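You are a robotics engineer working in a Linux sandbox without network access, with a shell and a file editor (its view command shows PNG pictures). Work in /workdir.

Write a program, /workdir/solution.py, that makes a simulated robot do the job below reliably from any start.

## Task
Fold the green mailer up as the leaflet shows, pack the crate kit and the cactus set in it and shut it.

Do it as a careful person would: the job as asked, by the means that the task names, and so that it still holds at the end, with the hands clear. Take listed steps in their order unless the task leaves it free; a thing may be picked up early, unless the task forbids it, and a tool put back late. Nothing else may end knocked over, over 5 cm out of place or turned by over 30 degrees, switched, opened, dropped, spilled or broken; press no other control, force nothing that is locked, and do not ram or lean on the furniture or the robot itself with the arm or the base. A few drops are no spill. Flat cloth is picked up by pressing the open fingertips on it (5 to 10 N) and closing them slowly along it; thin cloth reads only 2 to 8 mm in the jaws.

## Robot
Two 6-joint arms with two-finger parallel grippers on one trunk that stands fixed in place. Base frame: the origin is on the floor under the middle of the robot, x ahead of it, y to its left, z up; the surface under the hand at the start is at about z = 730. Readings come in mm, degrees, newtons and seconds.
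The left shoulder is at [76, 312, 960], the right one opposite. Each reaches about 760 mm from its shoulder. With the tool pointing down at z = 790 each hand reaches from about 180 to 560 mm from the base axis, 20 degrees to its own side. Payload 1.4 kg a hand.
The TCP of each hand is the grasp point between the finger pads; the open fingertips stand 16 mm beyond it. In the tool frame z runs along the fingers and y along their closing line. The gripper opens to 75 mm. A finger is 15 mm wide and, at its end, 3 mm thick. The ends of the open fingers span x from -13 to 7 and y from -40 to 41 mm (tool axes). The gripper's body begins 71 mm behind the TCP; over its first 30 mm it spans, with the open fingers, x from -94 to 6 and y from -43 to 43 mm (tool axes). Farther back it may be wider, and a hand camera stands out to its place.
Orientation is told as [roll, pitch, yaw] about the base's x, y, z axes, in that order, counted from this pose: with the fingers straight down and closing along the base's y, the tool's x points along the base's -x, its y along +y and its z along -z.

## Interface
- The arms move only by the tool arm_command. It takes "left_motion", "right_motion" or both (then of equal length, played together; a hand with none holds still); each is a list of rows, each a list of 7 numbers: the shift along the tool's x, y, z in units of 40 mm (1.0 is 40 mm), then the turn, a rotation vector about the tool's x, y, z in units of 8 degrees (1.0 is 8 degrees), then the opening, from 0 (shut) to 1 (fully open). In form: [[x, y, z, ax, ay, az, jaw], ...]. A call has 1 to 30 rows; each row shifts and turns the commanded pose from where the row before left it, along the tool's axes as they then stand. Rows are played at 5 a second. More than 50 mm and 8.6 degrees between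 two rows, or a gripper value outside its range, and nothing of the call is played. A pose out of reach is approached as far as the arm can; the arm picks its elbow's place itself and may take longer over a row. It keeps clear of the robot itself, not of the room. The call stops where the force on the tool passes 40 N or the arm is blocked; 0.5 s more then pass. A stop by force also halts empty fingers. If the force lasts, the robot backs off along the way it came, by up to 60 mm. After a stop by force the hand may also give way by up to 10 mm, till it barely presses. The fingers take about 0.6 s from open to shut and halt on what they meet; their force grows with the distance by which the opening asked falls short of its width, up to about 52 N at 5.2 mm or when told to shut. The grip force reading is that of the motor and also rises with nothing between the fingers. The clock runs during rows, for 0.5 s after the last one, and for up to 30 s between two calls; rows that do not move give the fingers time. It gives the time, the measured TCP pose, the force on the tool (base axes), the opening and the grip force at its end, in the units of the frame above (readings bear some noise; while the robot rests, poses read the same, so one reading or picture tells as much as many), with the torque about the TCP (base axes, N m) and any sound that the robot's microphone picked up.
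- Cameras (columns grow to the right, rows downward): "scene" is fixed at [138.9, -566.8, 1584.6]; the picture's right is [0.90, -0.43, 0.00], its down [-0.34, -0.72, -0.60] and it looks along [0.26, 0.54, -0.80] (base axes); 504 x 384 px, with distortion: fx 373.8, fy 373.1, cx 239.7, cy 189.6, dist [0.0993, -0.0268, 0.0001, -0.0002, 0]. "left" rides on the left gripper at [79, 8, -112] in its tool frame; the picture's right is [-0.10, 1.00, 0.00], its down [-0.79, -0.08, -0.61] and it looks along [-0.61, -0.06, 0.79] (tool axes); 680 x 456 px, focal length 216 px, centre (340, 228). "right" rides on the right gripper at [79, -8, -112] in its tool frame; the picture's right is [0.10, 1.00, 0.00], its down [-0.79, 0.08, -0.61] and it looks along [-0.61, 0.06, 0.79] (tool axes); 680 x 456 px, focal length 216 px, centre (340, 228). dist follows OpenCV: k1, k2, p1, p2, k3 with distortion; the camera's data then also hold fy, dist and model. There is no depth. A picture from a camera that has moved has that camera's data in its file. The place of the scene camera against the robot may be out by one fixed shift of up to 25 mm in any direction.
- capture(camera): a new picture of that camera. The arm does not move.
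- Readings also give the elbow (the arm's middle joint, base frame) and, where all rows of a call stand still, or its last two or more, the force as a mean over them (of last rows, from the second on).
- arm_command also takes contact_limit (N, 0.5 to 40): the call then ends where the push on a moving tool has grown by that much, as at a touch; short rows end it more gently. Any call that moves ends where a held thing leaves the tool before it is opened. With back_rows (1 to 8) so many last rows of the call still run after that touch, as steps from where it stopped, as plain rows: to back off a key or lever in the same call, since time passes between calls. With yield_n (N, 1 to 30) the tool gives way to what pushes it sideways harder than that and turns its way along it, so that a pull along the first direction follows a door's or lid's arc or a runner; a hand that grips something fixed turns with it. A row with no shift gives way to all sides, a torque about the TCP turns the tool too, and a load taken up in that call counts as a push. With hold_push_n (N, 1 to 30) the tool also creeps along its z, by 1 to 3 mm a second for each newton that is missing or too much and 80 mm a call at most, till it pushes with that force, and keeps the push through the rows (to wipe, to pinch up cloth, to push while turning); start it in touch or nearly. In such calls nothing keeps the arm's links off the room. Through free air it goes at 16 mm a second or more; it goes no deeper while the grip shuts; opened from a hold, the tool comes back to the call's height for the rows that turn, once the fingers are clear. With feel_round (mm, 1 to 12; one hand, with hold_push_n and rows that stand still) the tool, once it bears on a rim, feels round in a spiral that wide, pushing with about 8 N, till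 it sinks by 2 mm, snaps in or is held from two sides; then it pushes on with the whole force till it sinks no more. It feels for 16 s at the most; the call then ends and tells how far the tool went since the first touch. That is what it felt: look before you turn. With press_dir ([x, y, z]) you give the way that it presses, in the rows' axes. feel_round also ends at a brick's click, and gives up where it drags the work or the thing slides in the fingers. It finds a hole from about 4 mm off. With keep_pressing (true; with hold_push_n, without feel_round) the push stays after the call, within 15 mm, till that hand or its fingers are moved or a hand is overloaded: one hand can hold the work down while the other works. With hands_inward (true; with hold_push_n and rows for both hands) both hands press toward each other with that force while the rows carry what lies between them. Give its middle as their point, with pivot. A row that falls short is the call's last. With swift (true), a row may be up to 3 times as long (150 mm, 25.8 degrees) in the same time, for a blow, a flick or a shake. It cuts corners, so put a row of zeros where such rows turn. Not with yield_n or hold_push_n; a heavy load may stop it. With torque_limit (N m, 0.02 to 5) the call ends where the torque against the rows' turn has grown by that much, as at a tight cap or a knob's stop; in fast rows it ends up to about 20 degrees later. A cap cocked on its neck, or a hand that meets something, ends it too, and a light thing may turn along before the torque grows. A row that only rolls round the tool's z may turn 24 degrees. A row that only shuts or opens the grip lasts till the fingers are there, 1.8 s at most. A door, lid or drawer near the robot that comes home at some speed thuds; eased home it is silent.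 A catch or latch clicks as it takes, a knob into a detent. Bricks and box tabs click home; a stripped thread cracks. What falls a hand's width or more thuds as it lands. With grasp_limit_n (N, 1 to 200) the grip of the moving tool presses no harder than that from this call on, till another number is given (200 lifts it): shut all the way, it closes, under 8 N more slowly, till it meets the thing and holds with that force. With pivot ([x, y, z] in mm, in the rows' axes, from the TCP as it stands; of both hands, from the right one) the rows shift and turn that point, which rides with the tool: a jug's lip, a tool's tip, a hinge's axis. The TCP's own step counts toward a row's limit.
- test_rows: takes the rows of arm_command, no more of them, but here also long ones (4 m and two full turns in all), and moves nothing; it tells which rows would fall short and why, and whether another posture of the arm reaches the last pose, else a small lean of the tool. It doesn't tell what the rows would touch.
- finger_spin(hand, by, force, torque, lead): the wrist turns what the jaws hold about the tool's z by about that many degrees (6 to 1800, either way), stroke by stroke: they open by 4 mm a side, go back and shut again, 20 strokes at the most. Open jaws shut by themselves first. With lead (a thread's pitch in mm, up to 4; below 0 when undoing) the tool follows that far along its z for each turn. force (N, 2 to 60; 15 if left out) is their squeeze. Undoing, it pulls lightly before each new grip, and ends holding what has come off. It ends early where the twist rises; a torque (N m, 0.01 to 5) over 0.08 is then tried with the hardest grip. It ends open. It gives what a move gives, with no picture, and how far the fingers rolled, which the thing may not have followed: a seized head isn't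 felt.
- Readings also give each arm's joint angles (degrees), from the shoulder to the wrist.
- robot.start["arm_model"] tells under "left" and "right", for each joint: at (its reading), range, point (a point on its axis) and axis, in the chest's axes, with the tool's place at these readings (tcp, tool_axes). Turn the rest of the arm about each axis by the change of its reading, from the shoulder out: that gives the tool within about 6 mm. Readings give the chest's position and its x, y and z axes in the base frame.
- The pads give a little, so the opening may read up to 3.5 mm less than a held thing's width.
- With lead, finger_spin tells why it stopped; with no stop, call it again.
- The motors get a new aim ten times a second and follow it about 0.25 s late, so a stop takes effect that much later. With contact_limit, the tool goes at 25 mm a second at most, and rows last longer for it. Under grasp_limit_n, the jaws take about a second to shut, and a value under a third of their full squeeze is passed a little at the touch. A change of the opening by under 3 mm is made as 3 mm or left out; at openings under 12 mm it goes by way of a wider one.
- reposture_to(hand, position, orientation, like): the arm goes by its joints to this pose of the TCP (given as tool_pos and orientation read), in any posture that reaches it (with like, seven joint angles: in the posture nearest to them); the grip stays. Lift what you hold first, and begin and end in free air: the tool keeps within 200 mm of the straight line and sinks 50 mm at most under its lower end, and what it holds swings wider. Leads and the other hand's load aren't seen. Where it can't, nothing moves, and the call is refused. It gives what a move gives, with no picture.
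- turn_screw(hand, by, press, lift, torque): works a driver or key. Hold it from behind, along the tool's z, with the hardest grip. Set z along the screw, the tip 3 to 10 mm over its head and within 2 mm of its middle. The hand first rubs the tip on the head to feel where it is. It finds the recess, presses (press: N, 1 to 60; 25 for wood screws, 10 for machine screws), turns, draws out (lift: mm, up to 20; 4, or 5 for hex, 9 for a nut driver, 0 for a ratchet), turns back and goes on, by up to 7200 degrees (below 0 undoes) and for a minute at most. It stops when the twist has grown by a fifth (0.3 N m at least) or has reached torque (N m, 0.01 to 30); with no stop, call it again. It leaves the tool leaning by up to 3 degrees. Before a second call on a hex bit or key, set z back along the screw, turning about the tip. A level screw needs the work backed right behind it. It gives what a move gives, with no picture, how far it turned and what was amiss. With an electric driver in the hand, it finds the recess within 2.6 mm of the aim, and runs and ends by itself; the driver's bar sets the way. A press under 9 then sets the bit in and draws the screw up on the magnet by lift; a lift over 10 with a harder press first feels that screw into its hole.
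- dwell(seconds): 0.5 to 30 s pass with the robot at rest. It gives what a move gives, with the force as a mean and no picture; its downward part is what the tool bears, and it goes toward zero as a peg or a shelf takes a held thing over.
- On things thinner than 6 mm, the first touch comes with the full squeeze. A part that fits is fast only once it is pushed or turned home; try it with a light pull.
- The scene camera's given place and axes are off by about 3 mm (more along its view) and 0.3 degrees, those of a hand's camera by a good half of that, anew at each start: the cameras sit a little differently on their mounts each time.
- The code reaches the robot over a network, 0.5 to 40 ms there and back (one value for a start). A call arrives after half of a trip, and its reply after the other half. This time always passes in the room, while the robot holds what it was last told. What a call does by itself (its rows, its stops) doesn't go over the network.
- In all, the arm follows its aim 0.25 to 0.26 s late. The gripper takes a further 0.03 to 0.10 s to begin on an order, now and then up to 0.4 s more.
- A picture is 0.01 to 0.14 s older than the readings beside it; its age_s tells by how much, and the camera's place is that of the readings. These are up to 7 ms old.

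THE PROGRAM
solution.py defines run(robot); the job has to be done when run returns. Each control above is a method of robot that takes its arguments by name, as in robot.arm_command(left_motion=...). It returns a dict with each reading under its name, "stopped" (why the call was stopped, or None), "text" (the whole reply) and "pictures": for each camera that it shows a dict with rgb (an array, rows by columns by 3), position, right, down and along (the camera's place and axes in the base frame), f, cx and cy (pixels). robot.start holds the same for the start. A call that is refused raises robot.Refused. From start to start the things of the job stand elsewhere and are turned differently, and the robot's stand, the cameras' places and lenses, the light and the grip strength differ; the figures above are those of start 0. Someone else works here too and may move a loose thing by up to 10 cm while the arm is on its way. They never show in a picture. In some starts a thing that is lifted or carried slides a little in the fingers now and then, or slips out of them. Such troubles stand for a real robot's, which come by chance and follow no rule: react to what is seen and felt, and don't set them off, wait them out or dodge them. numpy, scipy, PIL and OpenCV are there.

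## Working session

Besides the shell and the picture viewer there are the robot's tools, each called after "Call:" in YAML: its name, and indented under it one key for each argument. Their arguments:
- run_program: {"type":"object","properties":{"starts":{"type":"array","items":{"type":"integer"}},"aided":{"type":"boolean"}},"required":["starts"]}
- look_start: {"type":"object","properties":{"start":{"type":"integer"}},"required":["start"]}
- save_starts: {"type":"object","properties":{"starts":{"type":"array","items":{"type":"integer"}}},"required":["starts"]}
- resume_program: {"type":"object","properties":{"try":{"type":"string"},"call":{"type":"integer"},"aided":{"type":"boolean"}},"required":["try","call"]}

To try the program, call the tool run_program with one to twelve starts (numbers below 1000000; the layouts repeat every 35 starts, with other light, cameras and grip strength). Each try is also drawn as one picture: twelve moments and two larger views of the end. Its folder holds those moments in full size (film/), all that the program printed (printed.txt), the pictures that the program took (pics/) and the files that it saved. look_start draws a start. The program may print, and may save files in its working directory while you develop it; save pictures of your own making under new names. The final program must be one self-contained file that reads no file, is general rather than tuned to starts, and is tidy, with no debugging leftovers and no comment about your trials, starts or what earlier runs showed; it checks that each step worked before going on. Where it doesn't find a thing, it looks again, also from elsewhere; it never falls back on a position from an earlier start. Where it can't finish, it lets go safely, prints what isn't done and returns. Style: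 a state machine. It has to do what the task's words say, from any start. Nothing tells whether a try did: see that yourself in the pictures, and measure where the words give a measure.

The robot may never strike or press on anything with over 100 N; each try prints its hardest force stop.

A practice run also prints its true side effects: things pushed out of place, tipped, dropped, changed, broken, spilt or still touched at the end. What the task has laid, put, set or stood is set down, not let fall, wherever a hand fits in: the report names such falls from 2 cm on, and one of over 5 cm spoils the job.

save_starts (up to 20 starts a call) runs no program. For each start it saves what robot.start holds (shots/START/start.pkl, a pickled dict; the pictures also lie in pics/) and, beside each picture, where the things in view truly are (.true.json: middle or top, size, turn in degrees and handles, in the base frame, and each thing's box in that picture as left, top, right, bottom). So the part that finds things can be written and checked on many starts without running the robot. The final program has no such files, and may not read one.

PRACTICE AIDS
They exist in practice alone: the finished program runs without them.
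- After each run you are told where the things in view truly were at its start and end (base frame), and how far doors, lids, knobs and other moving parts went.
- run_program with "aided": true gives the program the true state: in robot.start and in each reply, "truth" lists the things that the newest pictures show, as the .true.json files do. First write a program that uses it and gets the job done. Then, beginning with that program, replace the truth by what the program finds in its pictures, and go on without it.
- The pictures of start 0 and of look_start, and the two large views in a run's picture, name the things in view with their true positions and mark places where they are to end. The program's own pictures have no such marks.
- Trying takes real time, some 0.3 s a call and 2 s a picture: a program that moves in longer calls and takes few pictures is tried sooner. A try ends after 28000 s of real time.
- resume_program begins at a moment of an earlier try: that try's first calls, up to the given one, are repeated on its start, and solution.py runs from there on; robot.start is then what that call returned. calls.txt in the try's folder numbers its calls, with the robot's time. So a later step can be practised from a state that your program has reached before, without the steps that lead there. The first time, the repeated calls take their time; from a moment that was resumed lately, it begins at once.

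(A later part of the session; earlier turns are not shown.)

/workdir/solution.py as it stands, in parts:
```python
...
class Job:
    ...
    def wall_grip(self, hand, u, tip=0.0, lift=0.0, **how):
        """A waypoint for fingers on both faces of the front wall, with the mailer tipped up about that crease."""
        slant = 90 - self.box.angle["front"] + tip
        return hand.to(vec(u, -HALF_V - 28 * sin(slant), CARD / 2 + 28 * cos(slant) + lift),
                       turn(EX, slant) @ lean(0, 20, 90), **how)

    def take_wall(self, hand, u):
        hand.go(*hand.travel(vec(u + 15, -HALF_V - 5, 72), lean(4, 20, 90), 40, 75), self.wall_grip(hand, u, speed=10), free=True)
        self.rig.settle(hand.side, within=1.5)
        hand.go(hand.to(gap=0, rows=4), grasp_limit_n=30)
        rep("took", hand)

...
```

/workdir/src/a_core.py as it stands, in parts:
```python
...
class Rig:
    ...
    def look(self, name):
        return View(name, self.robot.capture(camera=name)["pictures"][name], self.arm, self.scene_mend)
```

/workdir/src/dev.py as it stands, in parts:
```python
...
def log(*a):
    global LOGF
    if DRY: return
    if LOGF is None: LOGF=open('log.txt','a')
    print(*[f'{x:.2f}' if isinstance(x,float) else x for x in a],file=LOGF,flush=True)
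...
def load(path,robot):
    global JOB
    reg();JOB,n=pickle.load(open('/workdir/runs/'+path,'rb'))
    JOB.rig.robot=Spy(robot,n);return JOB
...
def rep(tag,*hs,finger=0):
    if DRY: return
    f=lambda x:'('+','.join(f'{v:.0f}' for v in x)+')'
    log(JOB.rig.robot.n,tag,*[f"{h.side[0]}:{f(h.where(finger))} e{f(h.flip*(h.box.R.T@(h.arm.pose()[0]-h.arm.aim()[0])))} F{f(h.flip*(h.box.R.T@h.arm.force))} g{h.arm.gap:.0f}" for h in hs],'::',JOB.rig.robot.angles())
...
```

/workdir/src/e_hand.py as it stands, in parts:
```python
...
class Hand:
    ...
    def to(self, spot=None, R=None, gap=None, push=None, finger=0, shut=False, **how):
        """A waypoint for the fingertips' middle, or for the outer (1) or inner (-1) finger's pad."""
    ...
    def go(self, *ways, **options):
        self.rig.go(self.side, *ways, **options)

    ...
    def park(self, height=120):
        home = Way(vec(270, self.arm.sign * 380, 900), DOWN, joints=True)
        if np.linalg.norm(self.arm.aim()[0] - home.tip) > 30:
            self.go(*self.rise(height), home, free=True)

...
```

```bash
cd /workdir && cat src/d_cal.py src/e_hand.py src/f_job.py src/g_1.py src/x.py
```

```text
# ---------------------------------------------------------------- calibration on the flat blank
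def lock_on(view, box, shift=50.0, tilt=10.0):
    """Moves the view's camera until the outline fits; gives the matched points in the box's axes."""
    first_R, first_p = view.R, view.p
    x, spread = np.zeros(6), np.repeat([shift, np.radians(tilt)], 3)
    for reach in (20, 12, 6, 3, 2):
        _, points, target, n, off = box.matches(view, reach)
        points, target, n = (a[np.isfinite(off)] for a in (points, target, n))
        if len(points) < 30:
            return None

        def misfit(y):
            err = ((view.project(points, rotv(y[3:]) @ first_R, first_p + y[:3]) - target) * n).sum(1)
            return np.r_[err, y / spread]

        fit = least_squares(misfit, x, loss="cauchy", f_scale=max(0.5, reach / 5), x_scale=spread, max_nfev=12)
        x = fit.x
        view.R, view.p = rotv(x[3:]) @ first_R, first_p + x[:3]
    good = np.abs(fit.fun[:-6]) < 1.0
    if good.sum() < max(40, 0.5 * len(off)):
        return None
    return box.local(points[good]), target[good], n[good]


def calibrate(arms, shots, touches, place):
    """Fits both arms and the blank's place to pictures and touches; gives the place and the misfit in pixels."""
    part = {"left": slice(0, 24), "right": slice(24, 48)}

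    def misfit(x):
        out = [(x[:48] - np.tile(CAL_MEAN, 2)) / np.tile(CAL_SPREAD, 2)]
        box = Mailer(x[48:])
        for side, q, way, height in touches:
            tcp, tool = arms[side].fk(q + arms[side].slack(q, way, x[part[side]]))
            out.append([(tcp[2] + TIP * tool[2, 2] - height) / 0.4])
        for view, (points, target, n) in shots:
            uv = view.project(points @ box.R.T + box.at(0, 0, 0), *view.placed(x[part[view.name]]))
            out.append(((uv - target) * n).sum(1) * 4 / np.sqrt(len(n)))
        return np.concatenate(out)

    fit = least_squares(misfit, np.r_[arms["left"].cal, arms["right"].cal, place],
                        x_scale=np.r_[np.tile(CAL_SPREAD, 2), np.ones(3)], max_nfev=8)
    for side in HANDS:
        arms[side].cal = fit.x[part[side]]
    return fit.x[48:], np.sqrt((fit.fun[48 + len(touches):] ** 2).sum() / len(shots)) / 4


# ---------------------------------------------------------------- a hand at work on the mailer
OPEN = 75.0
NO_PUSH = (0, 0, 0)


def lean(pitch=0.0, roll=0.0, spin=0.0):
    """Tool axes in a hand's own box axes: the body leans to the front by pitch and outward by roll;
    spin takes the camera from the front to the outside."""
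    return turn(EY, roll) @ turn(EX, pitch) @ turn(EZ, spin) @ tool_frame(-EZ, -EY)


def heel(R):
    """How far a fingertip's lowest corner lies under its middle."""
    return 6.0 * abs(R[2, 0]) + 3.0 * abs(R[2, 1])


def bear(R, force):
    """A push on the table that leans a little the way the fingers point, which the wrist bears more stiffly."""
    return force * vec(0.4 * R[0, 2], 0.4 * R[1, 2], -1)


class Hand:
    """Moves one arm in the mailer's axes, with u counted toward the arm's own side."""

    def __init__(self, rig, side, box):
        self.rig, self.side, self.box = rig, side, box
        self.arm = rig.arm[side]
        self.flip = vec(SIGN[side], 1, 1)
        self.R, self.gap = lean(), OPEN

    def to(self, spot=None, R=None, gap=None, push=None, finger=0, shut=False, **how):
        """A waypoint for the fingertips' middle, or for the outer (1) or inner (-1) finger's pad."""
        self.R = self.R if R is None else R
        self.gap = self.gap if gap is None else gap
        way = Way(jaw=0.0 if shut else None if gap is None else min(1.0, gap / OPEN), **how)
        if spot is not None:
            way.tip = self.box.at(*(self.flip * (spot + self.R[:, 1] * finger * self.gap / 2)))
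            way.R = self.box.R @ (self.flip[:, None] * self.R * vec(1, self.flip[0], 1))
        if push is not None:
            way.push = np.r_[self.box.toward(*(self.flip * push)), -self.flip[0] * finger * self.gap / 2]
        return way

    def go(self, *ways, **options):
        self.rig.go(self.side, *ways, **options)

    def where(self, finger=0):
        tip, R = self.arm.pose()
        return self.flip * self.box.local(tip - R[:, 1] * self.flip[0] * finger * self.arm.gap / 2)

    def trace(self, ways, step=2):
        """Follows waypoints under load, leaning harder where the tool stays behind."""
        arm = self.arm
        for k in range(0, len(ways), step):
            self.go(*ways[k:k + step])
            most = np.degrees(vec(3.0, 3.0, 3.0, 1.2, 1.0, 0.4) / GAIN)
            arm.trim = np.clip(arm.trim + 0.6 * (arm.q_aim - arm.q), -most, most)

    def ease(self):
        """Stops pushing."""
        self.arm.trim = np.zeros(6)
        self.go(self.to(push=NO_PUSH, rows=2))

    def rise(self, height):
        """Stops pushing and goes straight up to this height, if it is lower."""
        self.arm.trim = np.zeros(6)
        tip = self.arm.aim()[0]
        top = vec(*tip[:2], max(tip[2], TABLE_Z + height))
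        return [Way(push=NO_PUSH, rows=2 if self.arm.push.any() else 1), Way(top, speed=15)]

    def travel(self, spot, R, gap, height, finger=0):
        """Waypoints up to a height, across, and to a place in free air."""
        over = self.to(vec(spot[0], spot[1], max(height, spot[2])), R, gap, finger=finger)
        over.joints = np.linalg.norm(over.tip - self.arm.aim()[0]) > 150
        return self.rise(height) + [over, self.to(spot, finger=finger, speed=15)]

    def press(self, u, v, R, gap, force, height=40):
        """Presses the card on the table."""
        w = CARD + heel(R)
        self.go(*self.travel(vec(u, v, w + 12), R, gap, height), self.to(vec(u, v, w), speed=5),
                self.to(push=bear(R, force), rows=3))

    def park(self, height=120):
        home = Way(vec(270, self.arm.sign * 380, 900), DOWN, joints=True)
        if np.linalg.norm(self.arm.aim()[0] - home.tip) > 30:
            self.go(*self.rise(height), home, free=True)

    def peel(self, crease, way, length, R, top, press):
        """Raises a flat flap: one finger stands by its crease, the other pinches its edge, and the hand rolls."""
        way, inset = vec(*way, 0), 9.0
        axis, span = np.cross(way, EZ), length + inset
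        foot = 1 if R[:, 1] @ way > 0 else -1
        pivot = vec(*crease, CARD + heel(R)) - inset * way
        level = turn(axis, -1 - np.degrees(CARD / span)) @ R
        push = bear(R, press) - 0.3 * press * way
        self.go(*self.travel(pivot + 6 * EZ, level, span + 6, 40, foot), free=True)
        self.rig.settle(self.side)
        self.go(self.to(pivot, finger=foot, speed=4), self.to(push=bear(R, press), finger=0.6 * foot, rows=3))
        self.go(self.to(pivot, gap=span, finger=foot, shut=True), self.to(push=push, finger=0.6 * foot, rows=6),
                grasp_limit_n=0.38 * press)
        rep("pinch %.1f" % self.rig.reply[self.side + "_grasp_force"], self, finger=foot)
        ways = []
        for angle in np.linspace(0, top, 7):
            chord = vec(inset + length * cos(angle), length * sin(angle))
            rolled = turn(axis, np.degrees(np.arctan2(*chord[::-1]))) @ level
            ways.append(self.to(pivot + EZ * 2 * sin(angle), rolled, np.hypot(*chord), push, foot, shut=True, speed=10))
        self.go(*ways)
        rep("rolled", self, finger=foot)
        held = self.arm.gap > span - 16
        if held:
            self.rig.wait(4)
        self.go(self.to(push=bear(R, press), finger=foot, gap=min(OPEN, span + 8)), self.to(rows=3), self.to(push=NO_PUSH, rows=3),
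                self.to(pivot + 45 * EZ, turn(axis, 0.5 * top) @ R, finger=foot, speed=15), grasp_limit_n=200)
        return held


# ---------------------------------------------------------------- the job
# Calibration views: shift from the blank's middle (ahead, to the own side, up), then roll, pitch and spin.
VIEWS = [(0, 110, 110, 0, -20, -60), (-20, 40, 60, 15, -20, -20), (0, -30, 70, -20, -25, 20),
         (20, 20, 110, 0, -5, 60), (70, 60, 60, 25, -25, 50), (-50, 130, 50, -25, 0, 0), (40, 120, 130, 20, -35, -40)]
MIDDLE = (0, 60, 0)


class Job:
    def __init__(self, robot):
        self.rig = Rig(robot)
        self.box = Mailer((420, 0, 0))
        self.left, self.right = (Hand(self.rig, side, self.box) for side in HANDS)

    def find(self):
        homes = {side: [Way(vec(270, arm.sign * 380, 900), DOWN, jaw=0, joints=True)] for side, arm in self.rig.arm.items()}
        self.rig.move(**homes, free=True)
        view = self.rig.look("scene")
        self.box.search([view], 250, 180)
        if self.box.fit([view]) < 0.5:
            raise Trouble("the blank is not in sight")

    def calibrate(self):
        shots, touches = [], []
        for hand in (self.left, self.right):
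            arm, s = hand.arm, hand.arm.sign
            for dx, dy, dz, roll, pitch, spin in VIEWS:
                tip = self.box.at(0, 0, dz) + vec(dx, s * dy, 0)
                bearing = np.degrees(np.arctan2(*(tip - arm.points[0])[1::-1]))
                tools = [from_rpy(0, pitch - more, bearing) @ DOWN @ turn(EX, s * roll) @ turn(EZ, s * spin) @ DOWN
                         for more in range(0, 50, 5)]
                tools = [R for R in tools if arm.reach(tip, R) > 8]
                if not tools:
                    continue
                hand.go(Way(tip, tools[0], joints=True), free=True)
                view, seen = self.rig.look(hand.side), Mailer(self.box.place)
                seen.search([view], 60, 12)
                matches = lock_on(view, seen)
                if matches:
                    shots.append((view, matches))
            self.box.place = calibrate(self.rig.arm, shots, touches, self.box.place)[0]
            for ahead, aside, yaw in ((0, 40, 60), (-10, 110, 0)):
                spot, R = self.card_near(self.box.at(0, 0, 0) + vec(ahead, s * aside, 0)), from_rpy(0, 0, -s * yaw)
                hand.go(Way(spot + 30 * EZ, R, joints=True), Way(spot - 10 * EZ, speed=8))
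                touches.append((hand.side, arm.q.copy(), arm.way.copy(), TABLE_Z + CARD - 0.25 * arm.force[2]))
                hand.go(Way(spot + 30 * EZ))
            hand.park(60)
        self.box.place, misfit = calibrate(self.rig.arm, shots, touches, self.box.place)
        note("calibrated", len(shots), misfit, self.box.place)
        view = self.rig.look("scene")
        R, p = view.R, view.p
        seen = Mailer(self.box.place)
        seen.search([view], 60, 6)
        seen.fit([view])
        view.p = p + self.box.at(0, 0, 0) - seen.at(0, 0, 0)
        if lock_on(view, self.box, shift=15, tilt=1.5):
            self.rig.scene_mend = view.R @ R.T, view.p - p

    def card_near(self, point):
        """The nearest place that is well inside the flat blank."""
        u, v, _ = self.box.local(point)
        spots = [self.box.at(np.clip(u, -180, 180), np.clip(v, -25, 25), 0),
                 self.box.at(np.clip(u, -55, 55), np.clip(v, -80, 220), 0)]
        return min(spots, key=lambda p: np.linalg.norm(p - point))

    def observe(self, cameras, loose=(), shift=10.0):
        views = [self.rig.look(name) for name in cameras]
        share = self.box.fit(views, loose, shift)
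        note("seen", cameras, share, views=views, job=self)
        return share

    def stroke(self, strokes, gap, press, jaw_yaw=None):
        """Of several paths on the table, slides the fingertips along the one that a hand reaches best."""
        choices = []
        for path in strokes:
            for hand in (self.left, self.right):
                for yaw in range(-45, 46, 45):
                    for pitch in (-30, -20, -10, 0, 10):
                        R = from_rpy(0, pitch, yaw)
                        margin = min(hand.arm.reach(p, R) for p in (path[0], path[-1]))
                        cost = 0.1 * abs(pitch) + 0.02 * abs(yaw) + 0.02 * abs(path[0][0] - 330) - 0.01 * hand.arm.sign * path[0][1]
                        choices.append((min(margin, 15) - cost, len(choices), hand, R, path))
        _, _, hand, R, path = max(choices)
        path = [p + EZ * heel(R) for p in path]
        (self.left if hand is self.right else self.right).park()
        push = np.r_[unit(path[-1] - path[0])[:2] * 0.35 * press, -press]
        hand.go(*hand.rise(40), Way(path[0] + 40 * EZ, R, jaw=gap / OPEN, joints=True), Way(path[0], speed=10),
                Way(push=(0, 0, -press), rows=3), *[Way(p, push=push, speed=8) for p in path[1:]], Way(rows=1))
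        here = np.r_[hand.arm.pose()[0][:2], path[-1][2]]
        hand.go(Way(here, push=(0, 0, -0.7 * press), rows=2), Way(push=NO_PUSH, rows=2), Way(here + 110 * EZ, speed=20), free=True)
        return hand

    def drag(self, shift):
        """Drags the blank under two fingertips, which slip a little."""
        shift = np.r_[shift, 0] * min(1.1, 90 / np.linalg.norm(shift))
        first = self.box.at(0, 10, CARD) - shift / 4
        hand = self.stroke([[first, first + shift]], 70, 12)
        self.box.place = self.box.place + shift * 0.75
        return hand

    def swing(self, spin):
        """Turns the blank by pushing the long edge of a side wall."""
        box, strokes, s = self.box, [], np.sign(spin)
        for end in (-1, 1):
            centre, spot = box.at(-80 * end, 45, 0), box.at(182 * end, -51 * end * s, 0)
            strokes.append([centre + turn(EZ, t) @ (spot - centre) for t in np.linspace(-2.5 * s, spin, 5)])
        hand = self.stroke(strokes, 0, 4)
        box.place = box.place + vec(0, 0, spin)
        return hand

    def bring(self, goal):
        """Slides the flat blank to a place, turning it about its middle."""
        for _ in range(30):
            spin = wrap(goal[2] - self.box.place[2])
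            shift = (Mailer(goal).at(*MIDDLE) - self.box.at(*MIDDLE))[:2]
            if np.linalg.norm(shift) > (30 if abs(spin) > 3 else 10):
                hand = self.drag(shift)
            elif abs(spin) > 3:
                hand = self.swing(np.clip(spin, -24, 24))
            else:
                return
            view = self.rig.look(hand.side)
            self.box.search([view], 48, 12)
            note("moved", self.box.fit([view]), views=[view], job=self)
        raise Trouble("the blank does not slide into place")

    def fold_front(self):
        actor, holder, box = self.right, self.left, self.box
        R = lean(0, 25, 90)
        holder.park()
        actor.go(*actor.travel(vec(60, -80, 50), R, OPEN, 60), free=True)
        self.observe(["right"])
        actor.peel((58, -HALF_V), (0, -1), FRONT_V - HALF_V, R, 48, 19)
        box.angle["front"] = 14
        self.observe(["right"], ["front"])
        save("peeled", self)
        self.flip_front()

    def flip_front(self):
        actor, holder, box = self.right, self.left, self.box
        R = lean(8, 28, 90)
        holder.press(60, 24, lean(3), OPEN, 24)

        def contact(angle):
            out, over = vec(0, -cos(angle), sin(angle)), vec(0, sin(angle), cos(angle))
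            hinge = vec(60, -HALF_V, CARD / 2)
            if angle < 80:
                spot = hinge + 57.5 * out - 15 * EZ + vec(0, 2, 0)
                spot[2] = max(spot[2], heel(R) + 0.5)
            else:
                spot = hinge + 43 * out - 1.5 * over - EZ * heel(R) * cos(angle)
            return spot, 3.6 * over - out * np.interp(angle, (30, 60), (5, 0))

        first = box.angle["front"]
        spot, push = contact(first)
        actor.go(*actor.travel(spot + vec(0, -7, 0), R, OPEN, 45, -1), actor.to(spot, finger=-1, speed=4),
                 actor.to(push=vec(0, 5, 0), finger=-1, rows=2))
        rep("at edge", actor, holder, finger=-1)
        actor.go(*[actor.to(spot, R, push=push, finger=-1, speed=8)
                   for spot, push in map(contact, (25, 35, 45, 55, 65, 80, 95, 110, 125, 140, 150, 163))])
        self.rig.wait(15)
        rep("held", actor, holder, finger=-1)
        box.angle["front"] = 85
        actor.go(*[actor.to(contact(t)[0], push=NO_PUSH, finger=-1, speed=12) for t in (140, 120, 100, 80)],
                 actor.to(vec(60, -75, 60), finger=-1))
        actor.go(*actor.rise(100))
        holder.go(*holder.rise(100))
        self.observe(["left", "right"], ["front"])

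    def wall_grip(self, hand, u, tip=0.0, lift=0.0, **how):
        """A waypoint for fingers on both faces of the front wall, with the mailer tipped up about that crease."""
        slant = 90 - self.box.angle["front"] + tip
        return hand.to(vec(u, -HALF_V - 28 * sin(slant), CARD / 2 + 28 * cos(slant) + lift),
                       turn(EX, slant) @ lean(0, 20, 90), **how)

    def take_wall(self, hand, u):
        hand.go(*hand.travel(vec(u + 15, -HALF_V - 5, 72), lean(4, 20, 90), 40, 75), self.wall_grip(hand, u, speed=10), free=True)
        self.rig.settle(hand.side, within=1.5)
        hand.go(hand.to(gap=0, rows=4), grasp_limit_n=30)
        rep("took", hand)

    def fold_back(self):
        self.flip_back()

    def flip_back(self):
        actor, holder, box = self.right, self.left, self.box

        def contact(angle, u=58):
            out, over = vec(0, cos(angle), sin(angle)), vec(0, -sin(angle), cos(angle))
            r = np.interp(angle, (0, 60, 140), (108, 100, 82))
            R = turn(EZ, np.interp(angle, (0, 70), (-28, -5))) @ lean(0, 54)
            return vec(u, HALF_V, CARD / 2) + r * out - np.interp(angle, (0, 90), (4, 8)) * over, R, 190 / r * over

        def sweep(angles, load=1.0):
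            for angle in angles:
                spot, R, push = contact(angle)
                actor.go(actor.to(spot, R, push=push * load, speed=8))
                box.angle["back"] = angle
                if load: rep(angle, actor)

        spot, R, _ = contact(0)
        w = heel(R) + 3
        actor.go(*actor.travel(vec(140, 135, 60), R, 0, 90), free=True)
        self.take_wall(holder, 30)
        holder.go(self.wall_grip(holder, 30, 22, 6, speed=8))
        actor.go(actor.to(vec(132, 135, 24), speed=10))
        self.rig.look("right"), self.rig.look("scene")
        rep("tipped", holder, actor)
        actor.go(actor.to(vec(105, 135, w + 4), speed=8), actor.to(vec(70, 140, w), speed=8))
        rep("under", actor)
        holder.go(self.wall_grip(holder, 30, speed=8), holder.to(gap=OPEN, rows=3), grasp_limit_n=200)
        holder.go(holder.to(vec(30, 12, 20), lean(4, 20, 90), finger=1, speed=12), holder.to(vec(30, 12, CARD + 2), lean(-1, 20, 90), finger=1, speed=8),
                  holder.to(push=(0, 0, -16), finger=1, rows=3))
        rep("pressed", holder, actor)
        sweep((20, 35, 50, 65, 85))
        self.rig.wait(3)
        sweep((75, 45), 0)
        box.angle["back"] = 55
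        holder.press(178, 0, lean(0, 30, 90), 70, 22, height=90)
        sweep((70, 95, 120, 140, 158))
        self.rig.wait(15)
        rep("held", actor, holder)
        sweep((130, 100, 70), 0)
        box.angle["back"] = 85
        actor.go(actor.to(contact(70, 170)[0], speed=15))
        holder.go(*holder.rise(100))
        self.observe(["left", "right", "scene"], ["front", "back", "lid", "right wing"])
@guard
def run(robot):
    j=load('030_start0/ck_front.pkl',robot)
    j.fold_back();save('back',j)
```

```bash
cd /workdir && cat src/dev.py src/dry_dev.py b.sh l.sh; cat dry.py; cat tmp/lib.py; cat show.py; ls runs | tail -15
```

```text
# ======================= dev helpers
import pickle, time, os, json
np.set_printoptions(precision=1,suppress=True,linewidth=200)
LOGF=None;DRY=False;JOB=None
def log(*a):
    global LOGF
    if DRY: return
    if LOGF is None: LOGF=open('log.txt','a')
    print(*[f'{x:.2f}' if isinstance(x,float) else x for x in a],file=LOGF,flush=True)
SHORT={'front wall':('F','front'),'back wall':('B','back'),'lid':('lid','lid'),'tuck flap':('tuck','tuck')}
for s_,c_ in(('left','L'),('right','R')):
    SHORT.update({s_+' '+a:(c_+b,s_+' '+c) for a,b,c in(('front ear','fe','front ear'),('back ear','be','back ear'),('outer wall','o','outer'),('wall top','t','top'),('inner wall','i','inner'),('lid wing','w','wing'))})
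class Spy:
    def __init__(s,robot,n=0):
        s.robot=robot;s.n=n;s.start=robot.start;s.Refused=robot.Refused;s.truth={};s.fresh={};s.t=0;s.take(robot.start)
    def take(s,r):
        s.t=r.get('t',s.t)
        if r.get('truth'):
            s.fresh={t['name']:t for t in r['truth']};s.truth.update(s.fresh)
    def __getattr__(s,k):
        f=getattr(s.robot,k)
        def g(**kw):
            r=f(**kw);s.n+=1;s.take(r)
            if k=='arm_command':
                ex=[l[:150] for l in r['text'].split('\n') if not l.startswith(('left_','right_','chest','t:')) and 'joints allow' not in l]
                if ex: log('   #',s.n,ex)
            return r
        return g
    def now(s): return {v[1]:s.truth['green mailer '+k]['now'] for k,v in SHORT.items() if 'green mailer '+k in s.truth}
    def angles(s):
        o=' '.join(f"{v[0]}={s.fresh['green mailer '+k]['now']:.0f}" for k,v in SHORT.items() if 'green mailer '+k in s.fresh and abs(s.fresh['green mailer '+k]['now'])>1.5)
        m=s.fresh.get('green mailer')
        return o+(f" |{m['centre'][0]:.0f},{m['centre'][1]:.0f},{m['yaw']:.0f}"+(f" tilt {m['tilt']}" if m['tilt'] else '') if m else '')
def reg():
    import sys,types
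    m=types.ModuleType('sol');m.__dict__.update(globals());sys.modules['sol']=m
    for v in list(globals().values()):
        if isinstance(v,type) and v.__module__==__name__: v.__module__='sol'
def save(name,job):
    if DRY: return
    reg();r=job.rig.robot;job.rig.robot=None
    pickle.dump((job,r.n),open(f'ck_{name}.pkl','wb'));job.rig.robot=r
    log('CHECKPOINT',name,'call',r.n,'t',r.t)
def load(path,robot):
    global JOB
    reg();JOB,n=pickle.load(open('/workdir/runs/'+path,'rb'))
    JOB.rig.robot=Spy(robot,n);return JOB
def new(robot):
    global JOB
    JOB=Job(Spy(robot));return JOB
def note(*a,views=None,job=None):
    if DRY: return
    spy=JOB.rig.robot
    if views:
        b=job.box;t=spy.now();reg()
        for v in views: v.arm=None
        pickle.dump(([{k:x for k,x in v.__dict__.items() if k not in('green','mix')} for v in views],b.place,b.angle,t),open(f'ob_{spy.n:03d}.pkl','wb'))
        log(spy.n,*a,b.place,' '.join(f'{v[0]}={b.angle[v[1]]:.0f}/{t.get(v[1],-99):.0f}' for v in SHORT.values() if abs(b.angle[v[1]]-t.get(v[1],b.angle[v[1]]))>2.5),'::',spy.angles())
    else: log(spy.n,*a)
def rep(tag,*hs,finger=0):
    if DRY: return
    f=lambda x:'('+','.join(f'{v:.0f}' for v in x)+')'
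    log(JOB.rig.robot.n,tag,*[f"{h.side[0]}:{f(h.where(finger))} e{f(h.flip*(h.box.R.T@(h.arm.pose()[0]-h.arm.aim()[0])))} F{f(h.flip*(h.box.R.T@h.arm.force))} g{h.arm.gap:.0f}" for h in hs],'::',JOB.rig.robot.angles())
def cheat(job):
    if not DRY: job.box.angle.update(job.rig.robot.now())
def guard(f):
    def run(robot):
        try: f(robot)
        except Exception as e:
            if DRY: raise
            import traceback;log('EXC',repr(e)[:200],[f'{x.name}:{x.line[:50]}' for x in traceback.extract_tb(e.__traceback__)[1:] if x.name not in('go','move','send')][-3:])
    return run
def hand_spheres(gap,sg):
    o=[]
    for t in np.linspace(0,1,6):
        for s in(-1,1):
            for k in(0,.5,1): o.append([-(78*t-2)*k*(t>0),s*(gap/2*(1-t)+(10+gap*.25)*t+2),12-78*t,4+7*t])
    for a in np.linspace(-79,-9,4):
        for b in np.linspace(-28,28,4): o.append([a,b,-86,16])
    for z in np.linspace(-110,-150,3): o.append([-44,0,z,33])
    for t in np.linspace(0,1,8): o.append([82*t-44*(1-t),8*sg*t,-116*t-125*(1-t),8 if t<1 else 16])
    return np.array(o)
def bodies(a,q,j):
    t=np.linspace(0,1,7)[:,None];cap=lambda a,b,r:np.c_[a+(b-a)*t,np.full(7,r)]
    p,R,Q,A=a.chain(q);rad=unit(Q[4]-Q[5]-A[5]*((Q[4]-Q[5])@A[5]));ax=A[4]*np.sign(A[4]@rad);T=lambda *v:p+R@vec(*v)
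    P=np.vstack([cap(Q[2],Q[3],38),cap(Q[3],Q[3],55),cap(Q[4]-ax*24,Q[4]+ax*21,38),cap(Q[5]-R[:,2]*6,Q[5]-R[:,2]*40,35),cap(T(-44,0,-100),T(-44,0,-130),35),cap(T(-57,0,-86),T(-20,0,-86),41),cap(T(-44,0,-140),T(85,8*a.sign,-125),20)])
    p,R=a.fk(q+a.cal[:6]);h=hand_spheres(j*75,a.sign);return P,np.c_[h[:,:3]@R.T+p,h[:,3]]
GRID=np.mgrid[-208:209:6,-104:254:6].reshape(2,-1).T+.1
GR={n:np.c_[GRID[p.holds(GRID)],np.full(p.holds(GRID).sum(),1.5)] for n,p in PANELS.items()}
def cloud(box):
    f=box.frames();return np.vstack([GR[n]@f[n][0].T+f[n][1] for n in PANELS]),sum([[n]*len(GR[n]) for n in PANELS],[])
def clear(rig,cl):
    B=[bodies(a,a.q,a.jaw) for a in rig.arm.values()];P=[b[0] for b in B];S=[b[1] for b in B]
    D=lambda X:np.linalg.norm(X[0][:,None,:3]-X[1][None,:,:3],axis=2)-X[0][:,3:]-X[1][:,3]
    d=D(P);d[28:,28:]=99
    X=np.vstack([s[12:] for s in S]+[p[:28] for p in P]);e=np.linalg.norm(X[:,None,:3]-cl[0],axis=2)-X[:,3:]
    k=np.unravel_index(e.argmin(),e.shape);Y=np.vstack(S+[p[14:] for p in P])
    plank=(np.linalg.norm(np.maximum(np.c_[Y[:,0]-150,np.abs(Y[:,2]-835)-15],0),axis=1)-Y[:,3]).min()
    return [d.min(),D(S).min(),min((s[36:,2]-s[36:,3]).min() for s in S)-730,min(a.margin(a.q) for a in rig.arm.values()),plank,e.min()],cl[1][k[1]]+'/'+('L','R','arm','arm')[k[0]//(len(S[0])-12)]+str(k[0]%(len(S[0])-12)+12)
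def dry_move(self,left=(),right=(),free=False,**o):
    import traceback
    plans={s:self.plan(self.arm[s],w) for s,w in zip(HANDS,(left,right)) if w};m=[];nm=[];cl=cloud(JOB.box)
    for k in range(max(len(p) for p in plans.values())):
        for s,p in plans.items():
            if k<len(p): a=self.arm[s];a.row(*p[k]);a.q=a.q_aim;a.gap=a.jaw*75 or JOB.__dict__[s].gap
        c,n=clear(self,cl);m.append(c);nm.append(n)
    m=np.array(m);n=nm[m[:,5].argmin()];m=m.min(0)
    bad=[f'{k} {x:.0f}' for k,x,l in zip(('arms','hands','table','joint','plank',n),m,(25,10,5,4,10,3)) if x<l]
    if bad: print('  tight',bad,[f'{f.name}:{f.line[:40]}' for f in traceback.extract_stack()[1:-1] if f.name not in('go','move','run')][-2:])
#!/bin/bash
cd /workdir/src; cat a_core.py b_view.py c_model.py d_cal.py e_hand.py f_job.py g_*.py dev.py ${1:-x.py} > ../solution.py 2>/dev/null; cd ..; python3 -m py_compile solution.py
#!/bin/bash
cd /workdir; n=$(ls runs | tail -1 | cut -d_ -f1); for d in runs/${1:-$n}_*; do echo "== $d"; cat $d/log.txt; done
import sys,types,collections
m=types.ModuleType('x');sys.modules['x']=m
exec(compile(open('/workdir/solution.py').read(),'/workdir/solution.py','exec'),m.__dict__)
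exec(open('/workdir/src/dry_dev.py').read(),m.__dict__)
m.DRY=True;m.Rig.move=m.dry_move;m.Rig.wait=m.Rig.look=lambda s,n:None;m.Rig.settle=lambda s,*a,**k:None;m.Job.observe=lambda *a,**k:1.0
class Fake:
    start={};Refused=Exception
    def dwell(s,**k): return {}
try: m.run(Fake());print('dry ok')
except m.Trouble as e:
    import traceback;print('TROUBLE',e,[f'{f.name}:{f.line[:60]}' for f in traceback.extract_tb(e.__traceback__)[2:-3]])
import sys,types,glob
exec(open('/workdir/solution.py').read().split('@guard')[0])
exec(open('/workdir/src/dry_dev.py').read())
class Fake:
    start={};Refused=Exception
def start(n):
    st=pickle.load(open(f'/workdir/shots/{n}/start.pkl','rb'));arms={s:Arm(st,s) for s in HANDS};tr={}
    for f in glob.glob(f'/workdir/shots/{n}/**/*.true.json',recursive=True):
        d=json.load(open(f));d=d['things'] if isinstance(d,dict) else d
        tr.update({t['name']:t for t in d})
    return st,arms,{k:View(k,p,arms) for k,p in st['pictures'].items()},tr
def ob(path):
    reg();vs,place,angle,t=pickle.load(open(glob.glob('/workdir/runs/'+path)[0],'rb'));out=[]
    for d in vs:
        v=View.__new__(View);v.__dict__.update(d);f=v.rgb.astype(np.float32)
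        v.green=cv2.GaussianBlur((f[...,1]-f[...,0])/(f.sum(-1)+20),(0,0),0.7);v.mix=f[...,1]-.85*f[...,0];out.append(v)
    return out,Mailer(place,angle),t
def draw(v,m=None,reach=3,sc=1):
    im=(255*(v.rgb[...,::-1]/255.)**.7).astype(np.uint8);im[v.free<.5,0]=160
    im=cv2.resize(im,None,fx=sc,fy=sc)
    if m is not None:
        o,P,t,n,off=m.matches(v,reach)
        for p,e in zip(v.project(P),off): cv2.circle(im,tuple(int(round(x)) for x in (p+.5)*sc-.5),1,(0,255,255) if abs(e)<1.5 else (0,0,255),-1)
    return im if v.name=='scene' else im[::-1,::-1].copy()
def mont(ims,c,name='a',size=None):
    h,w=size or ims[0].shape[:2];ims=[cv2.resize(i,(w,h),interpolation=cv2.INTER_AREA) for i in ims]
    while len(ims)%c: ims.append(ims[0]*0)
    cv2.imwrite(f'/workdir/tmp/{name}.png',np.vstack([np.hstack(ims[k:k+c]) for k in range(0,len(ims),c)]))
#!/usr/bin/env python3
"""show.py RUN [names|lastN] : montage of a run's pictures -> tmp/a.png"""
import sys,glob,cv2,numpy as np,os
run=sorted(glob.glob('/workdir/runs/'+sys.argv[1]+'*'))[-1]
fs=sorted(glob.glob(run+'/pics/*.png'),key=lambda f:int(os.path.basename(f).split('_')[0]))
sel=sys.argv[2:];sc=1
if sel and sel[0].startswith('x'): sc=float(sel.pop(0)[1:])
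if len(sel)==1 and sel[0].startswith('-'): fs=fs[int(sel[0]):]
elif len(sel)==1 and ':' in sel[0]:
    a,b=sel[0].split(':');fs=[f for f in fs if int(a)<=int(os.path.basename(f).split('_')[0])<=int(b)]
elif sel: fs=[f for s in sel for f in fs if os.path.basename(f).split('_')[0].lstrip('0')==s]
ims=[]
for f in fs:
    im=cv2.imread(f)
    if 'scene' in f: im=cv2.resize(im,(680,456))
    else: im=im[::-1,::-1].copy()
    im=(255*(im/255.)**.75).astype(np.uint8)
    im=cv2.resize(im,None,fx=sc,fy=sc,interpolation=cv2.INTER_AREA)
    cv2.putText(im,os.path.basename(f)[:-4],(5,18),0,0.6,(0,255,255),2);ims.append(im)
c=min(len(ims),max(1,int(1400/(680*sc))))
while len(ims)%c: ims.append(ims[0]*0)
cv2.imwrite('/workdir/tmp/a.png',np.vstack([np.hstack(ims[k:k+c]) for k in range(0,len(ims),c)]));print(run,len(fs))
021_start0
022_start0
023_start0
024_start0
025_start0
026_start0
027_start0
028_start0
029_start0
030_start0
031_start0
032_start0
033_start0
034_start0
035_start0
```

View /workdir/start0/pics/000_scene.png

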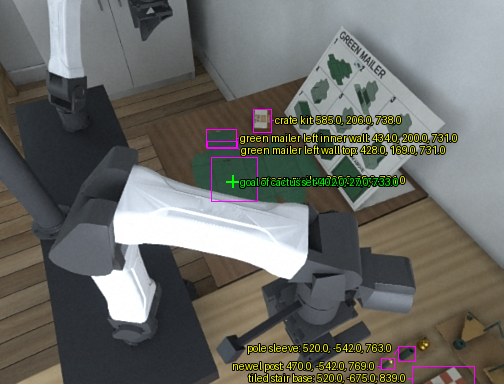

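```bash
cd /workdir && ls runs/035_start0 runs/035_start0/film runs/035_start0/pics | head -60; cat runs/035_start0/log.txt; cat shots/0/pics/000_scene.true.json | head -80
```

```text
runs/035_start0:
calls.txt
ck_back.pkl
film
film.png
log.txt
ob_111.pkl
pics
printed.txt
solution.py

runs/035_start0/film:
00_165s.png
01_175s.png
02_175s.png
03_181s.png
04_191s.png
05_202s.png
06_202s.png
07_214s.png
08_231s.png
09_241s.png
10_241s.png
11_241s.png

runs/035_start0/pics:
103_right.json
103_right.png
111_right.json
111_right.png
112_scene.json
112_scene.png
140_left.json
140_left.png
141_right.json
141_right.png
142_scene.json
142_scene.png
81 took l:(28,-49,30) e(-1,1,-0) F(1,-0,1) g2 :: F=86 Lfe=-8 Rfe=-8 |388,0,-95
85 tipped l:(31,-63,30) e(1,-2,-2) F(-2,1,-0) g2 r:(133,137,24) e(-1,3,0) F(1,-1,2) g0 :: F=65 Lfe=-8 Rfe=-8 |384,3,-95
86 under r:(68,141,7) e(-2,1,1) F(1,-1,2) g0 :: F=65 Lfe=-8 Rfe=-8 |384,3,-95
88 pressed l:(33,-30,3) e(3,-4,-2) F(-0,-1,18) g75 r:(68,141,7) e(-2,1,1) F(-0,-1,2) g0 :: F=84 Lfe=-8 |387,-1,-95
89 20 r:(53,150,40) e(-5,0,7) F(1,-2,0) g0 :: F=84 Lfe=-8 Rfe=-8 |387,-1,-95
90 35 r:(54,135,62) e(-4,-1,6) F(-1,-1,-2) g0 :: F=84 Lfe=-8 Rfe=-8 |387,-1,-95
91 50 r:(55,116,81) e(-3,-3,6) F(0,1,-0) g0 :: F=84 Lfe=-8 Rfe=-8 |387,-1,-95
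92 65 r:(55,88,88) e(-3,-9,-1) F(0,1,-1) g0 :: F=84 Lfe=-8 Rfe=-8 |387,-1,-95
93 85 r:(58,53,91) e(-0,-11,-3) F(0,2,-1) g0 :: F=84 Lfe=-8 Rfe=-8 |387,-1,-95
98 70 r:(58,81,91) e(-2,-11,-1) F(1,1,-1) g0 :: Lfe=-8 Rfe=-8 |387,-1,-95
99 95 r:(57,35,92) e(-0,-13,-2) F(1,2,-1) g0 :: F=84 Lfe=-8 Rfe=-8 |387,-1,-95
100 120 r:(58,-2,74) e(0,-14,-7) F(1,2,-1) g0 :: F=84 Lfe=-8 Rfe=-8 |387,-1,-95
101 140 r:(61,-20,52) e(3,-11,-8) F(1,1,2) g0 :: F=84 Lfe=-8 Rfe=-8 |387,-1,-95
102 158 r:(61,-33,31) e(3,-9,-9) F(1,-1,-0) g0 :: F=84 Lfe=-8 Rfe=-8 |387,-1,-95
103 held r:(61,-34,30) e(3,-10,-9) F(0,-1,1) g0 l:(178,-4,2) e(-0,-5,-4) F(3,0,22) g69 :: F=84 Lfe=-8 Rfe=-8 |387,-1,-95
111 seen ['left', 'right', 'scene'] 0.41 [384.9   7.6 -92.9] B=85/-0 Lfe=0/-8 Rfe=0/-8 :: F=84 Lfe=-8 |387,-1,-95
CHECKPOINT back call 111 t 240.40
{"time_s": 0.0, "things": [{"name": "green mailer", "centre": [398.0, 28.0, 731.0], "size": [166.0, 97.0, 3.0], "yaw": -102.0, "tilt": 0, "foot_top_z": [730.0, 733.0], "box": [211, 157, 257, 201]}, {"name": "crate kit", "centre": [585.0, 206.0, 738.0], "size": [84.0, 52.0, 17.0], "yaw": -118.0, "tilt": 0, "foot_top_z": [730.0, 747.0], "box": [253, 109, 271, 132]}, {"name": "green mailer inside", "top": [402.0, 27.0, 733.0], "size": [122.0, 70.0], "yaw": -102.0}, {"name": "cactus set", "centre": [526.0, -179.0, 738.0], "size": [56.0, 46.0, 17.0], "yaw": -158.0, "tilt": 0, "foot_top_z": [730.0, 747.0]}, {"name": "stair tread", "centre": [271.0, -570.0, 772.0], "size": [77.0, 65.0, 73.0], "yaw": -180.0, "tilt": 0, "foot_top_z": [735.0, 808.0]}, {"name": "stair tread", "centre": [368.0, -570.0, 772.0], "size": [77.0, 65.0, 73.0], "yaw": -180.0, "tilt": 0, "foot_top_z": [735.0, 808.0]}, {"name": "newel post", "centre": [470.0, -542.0, 769.0], "size": [9.0, 9.0, 68.0], "yaw":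 180.0, "tilt": 0, "foot_top_z": [735.0, 803.0], "box": [381, 358, 394, 369]}, {"name": "glazed roof panel", "centre": [118.0, -560.0, 738.0], "size": [164.0, 62.0, 17.0], "yaw": 180.0, "tilt": 0, "foot_top_z": [730.0, 747.0]}, {"name": "stair tread", "centre": [271.0, -662.0, 772.0], "size": [77.0, 65.0, 73.0], "yaw": -180.0, "tilt": 0, "foot_top_z": [735.0, 808.0]}, {"name": "stair tread", "centre": [368.0, -662.0, 772.0], "size": [77.0, 65.0, 73.0], "yaw": -180.0, "tilt": 0, "foot_top_z": [735.0, 808.0]}, {"name": "pole sleeve", "centre": [520.0, -542.0, 763.0], "size": [13.0, 13.0, 56.0], "yaw": 180.0, "tilt": 0, "foot_top_z": [735.0, 791.0], "box": [398, 346, 415, 361]}, {"name": "green mailer left inner wall", "centre": [434.0, 200.0, 731.0], "handles": [[438.0, 221.0, 731.0]], "moves": "turns", "axis": [0.98, -0.2, 0.0], "pivot": [429.0, 173.0, 731.0], "now": -0.0, "shut_open": [90.0, 0.0], "box": [206, 129, 236, 147]}, {"name": "tiled stair base", "centre": [520.0, -675.0, 839.0], "size": [156.0, 156.0, 218.0], "yaw": 180.0, "tilt": 0, "foot_top_z": [730.0, 948.0], "box": [412, 366, 474, 393]}, {"name": "green mailer right inner wall", "centre": [363.0, -145.0, 731.0], "handles": [[358.0, -166.0, 731.0]], "moves": "turns", "axis": [-0.98, 0.2, 0.0], "pivot": [368.0, -117.0, 731.0], "now": -0.0, "shut_open": [90.0, 0.0]}, {"name": "green mailer left wall top", "centre": [428.0, 169.0, 731.0], "moves": "turns", "axis": [0.98, -0.2, 0.0], "pivot": [427.0, 166.0, 731.0], "now": -0.0, "shut_open": [90.0, 0.0], "box": [207, 141, 237, 148]}, {"name": "green mailer right wall top", "centre": [369.0, -114.0, 731.0], "moves": "turns", "axis": [-0.98, 0.2, 0.0], "pivot": [370.0, -111.0, 731.0], "now": -0.0, "shut_open": [90.0, 0.0]}]}
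```

```bash
cd /workdir
cat > src/x.py <<'E'
@guard
def run(robot):
    j=load('030_start0/ck_front.pkl',robot)
    h=j.left;j.right.park()
    j.take_wall(h,30)
    h.go(h.to(gap=0,rows=2),grasp_limit_n=200)
    for tip,lift in ((-8,50),(-12,120),(0,120),(10,120),(20,120),(30,120),(0,60),(0,0)):
        h.go(j.wall_grip(h,30,tip,lift,speed=10));j.rig.look('scene');rep((tip,lift),h)
        t=j.rig.robot.truth;log('   ',[(k[13:],t[k]['centre']) for k in t if k[13:] in('tuck flap','lid','right lid wing','right inner wall','left inner wall')])
    h.go(h.to(gap=40,rows=3));j.rig.look('scene');rep('end',h)
E
./b.sh && python3 dry.py
```

```text
  tight ['front/L12 2'] []
dry ok
```

Call:
resume_program:
  try: "030_start0"
  call: 77
  aided: true

```text
start 0: the program ran to its end; ended at 194 s after 25 calls; force stops 0; side effects: none; picture: runs/036_start0/film.png
truly, at the start (base frame, mm): green mailer middle [398.0, 28.0, 731.0], turned -102.0 degrees; crate kit middle [585.0, 206.0, 738.0], turned -118.0 degrees; green mailer inside top [402.0, 27.0, 733.0], turned -102.0 degrees; cactus set middle [526.0, -179.0, 738.0], turned -158.0 degrees; stair tread middle [271.0, -570.0, 772.0], turned -180.0 degrees; stair tread middle [368.0, -570.0, 772.0], turned -180.0 degrees; newel post middle [470.0, -542.0, 769.0], turned 180.0 degrees; glazed roof panel middle [118.0, -560.0, 738.0], turned 180.0 degrees; stair tread middle [271.0, -662.0, 772.0], turned -180.0 degrees; stair tread middle [368.0, -662.0, 772.0], turned -180.0 degrees; pole sleeve middle [520.0, -542.0, 763.0], turned 180.0 degrees; green mailer left inner wall middle [434.0, 200.0, 731.0], turned to -0.0 degrees (shut 90.0, open 0.0); tiled stair base middle [520.0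, -675.0, 839.0], turned 180.0 degrees; green mailer right inner wall middle [363.0, -145.0, 731.0], turned to -0.0 degrees (shut 90.0, open 0.0); green mailer left wall top middle [428.0, 169.0, 731.0], turned to -0.0 degrees (shut 90.0, open 0.0); green mailer right wall top middle [369.0, -114.0, 731.0], turned to -0.0 degrees (shut 90.0, open 0.0)
truly, at the end (base frame, mm): green mailer middle [387.0, -1.0, 732.0], turned -95.0 degrees; crate kit middle [585.0, 206.0, 738.0], turned -118.0 degrees; green mailer inside top [391.0, -1.0, 733.0], turned -95.0 degrees; cactus set middle [526.0, -179.0, 738.0], turned -158.0 degrees; green mailer front wall middle [336.0, 4.0, 761.0], turned to 85.4 degrees (shut 90.0, open 0.0); green mailer left front ear middle [342.0, 104.0, 759.0], turned to -8.1 degrees (shut 90.0, open 0.0); green mailer left outer wall middle [396.0, 111.0, 732.0], turned to 0.0 degrees (shut 90.0, open 0.0); green mailer left wall top middle [399.0, 144.0, 732.0], turned to 0.1 degrees (shut 90.0, open 0.0); green mailer right front ear middle [325.0, -97.0, 759.0], turned to -8.1 degrees (shut 90.0, open 0.0); green mailer back wall middle [464.0, -7.0, 731.0], turned to 0.3 degrees (shut 90.0, open 0.0); green mailer left back ear middle [471.0, 94.0, 732.0], turned to 0.3 degrees (shut 90.0, open 0.0); green mailer left inner wall middle [401.0, 175.0, 732.0], turned to 0.0 degrees (shut 90.0, open 0.0); green mailer right outer wall middle [377.0, -113.0, 732.0], turned to 0.0 degrees (shut 90.0, open 0.0); green mailer right back ear middle [454.0, -108.0, 732.0], turned to 0.0 degrees (shut 90.0, open 0.0); green mailer right wall top middle [375.0, -145.0, 732.0], turned to -0.1 degrees (shut 90.0, open 0.0); green mailer lid middle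 [540.0, -13.0, 732.0], turned to 0.6 degrees (shut 90.0, open 0.0)
truly, parts that move: green mailer left inner wall turns from 90 (shut) to 0 (open) degrees: -0 at the start, -0 to -0 on the way, 0 at the end; green mailer right inner wall turns from 90 (shut) to 0 (open) degrees: -0 at the start, -0 to 0.1 on the way, 0.1 at the end; green mailer left wall top turns from 90 (shut) to 0 (open) degrees: -0 at the start, -0 to 0.1 on the way, 0.1 at the end; green mailer right wall top turns from 90 (shut) to 0 (open) degrees: -0 at the start, -0.1 to -0 on the way, -0.1 at the end; green mailer right front ear turns from 90 (shut) to 0 (open) degrees: -8.1 at the start, -8.1 to -8.1 on the way, -8.1 at the end; green mailer front wall turns from 90 (shut) to 0 (open) degrees: 85.5 at the start, 56.3 to 85.9 on the way, 85.4 at the end; green mailer left front ear turns from 90 (shut) to 0 (open) degrees: -8.1 at the start, -8.1 to -8.1 on the way, -8.1 at the end; green mailer left outer wall turns from 90 (shut) to 0 (open) degrees: 0 at the start, 0 to 0 on the way, 0 at the end
```

```bash
cd /workdir && ./l.sh
```

```text
== runs/036_start0
83 took l:(31,-52,28) e(3,-1,-1) F(-1,0,-0) g2 :: F=86 Lfe=-8 Rfe=-8 |386,0,-95
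86 (-8, 50) l:(32,-47,76) e(2,-0,-4) F(1,-1,-1) g2 :: F=84 Lfe=-8 Rfe=-8 |386,0,-95 tilt 10
    [('left inner wall', [400.0, 176.0, 771.0]), ('right inner wall', [372.0, -176.0, 732.0]), ('lid', [537.0, -12.0, 747.0])]
88 (-12, 120) l:(32,-45,144) e(2,-0,-5) F(1,-2,-2) g2 :: F=75 Lfe=-8 Rfe=-8 |382,0,-94 tilt 23
    [('left inner wall', [396.0, 176.0, 830.0]), ('right inner wall', [372.0, -176.0, 732.0]), ('lid', [523.0, -11.0, 769.0])]
90 (0, 120) l:(32,-50,147) e(1,-0,-3) F(-2,3,-0) g2 :: F=62 Lfe=-8 Rfe=-8 |382,0,-94 tilt 24
    [('left inner wall', [396.0, 176.0, 831.0]), ('right inner wall', [372.0, -176.0, 732.0]), ('lid', [523.0, -11.0, 770.0])]
92 (10, 120) l:(30,-57,146) e(0,-1,-3) F(-1,2,-1) g2 :: F=58 Lfe=-8 Rfe=-8 |381,-2,-95 tilt 18
    [('left inner wall', [395.0, 174.0, 835.0]), ('right inner wall', [367.0, -178.0, 835.0]), ('lid', [523.0, -11.0, 770.0])]
94 (20, 120) l:(31,-63,145) e(1,-3,-2) F(-2,2,0) g2 :: F=57 Lfe=-8 Rfe=-8 |381,-2,-95 tilt 10
    [('left inner wall', [397.0, 174.0, 842.0]), ('right inner wall', [366.0, -178.0, 842.0]), ('lid', [523.0, -11.0, 770.0])]
96 (30, 120) l:(30,-65,142) e(0,-1,-3) F(-2,2,-1) g2 :: F=56 Lfe=-8 Rfe=-8 |382,-4,-96 tilt 1
    [('left inner wall', [400.0, 172.0, 849.0]), ('right inner wall', [365.0, -179.0, 847.0]), ('lid', [523.0, -11.0, 770.0])]
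98 (0, 60) l:(32,-53,88) e(3,-2,-2) F(1,-2,0) g2 :: F=74 Lfe=-8 Rfe=-8 |383,0,-95 tilt 12
    [('left inner wall', [398.0, 175.0, 781.0]), ('right inner wall', [365.0, -179.0, 847.0]), ('lid', [533.0, -13.0, 751.0])]
100 (0, 0) l:(30,-50,30) e(1,0,0) F(-0,-0,0) g2 :: F=85 Lfe=-8 Rfe=-8 |387,-1,-95 tilt 1
    [('left inner wall', [401.0, 175.0, 732.0]), ('right inner wall', [365.0, -179.0, 847.0]), ('lid', [540.0, -13.0, 732.0])]
102 end l:(31,-51,28) e(1,-1,-1) F(0,-1,1) g40 :: F=85 Lfe=-8 Rfe=-8 |387,-1,-95
```

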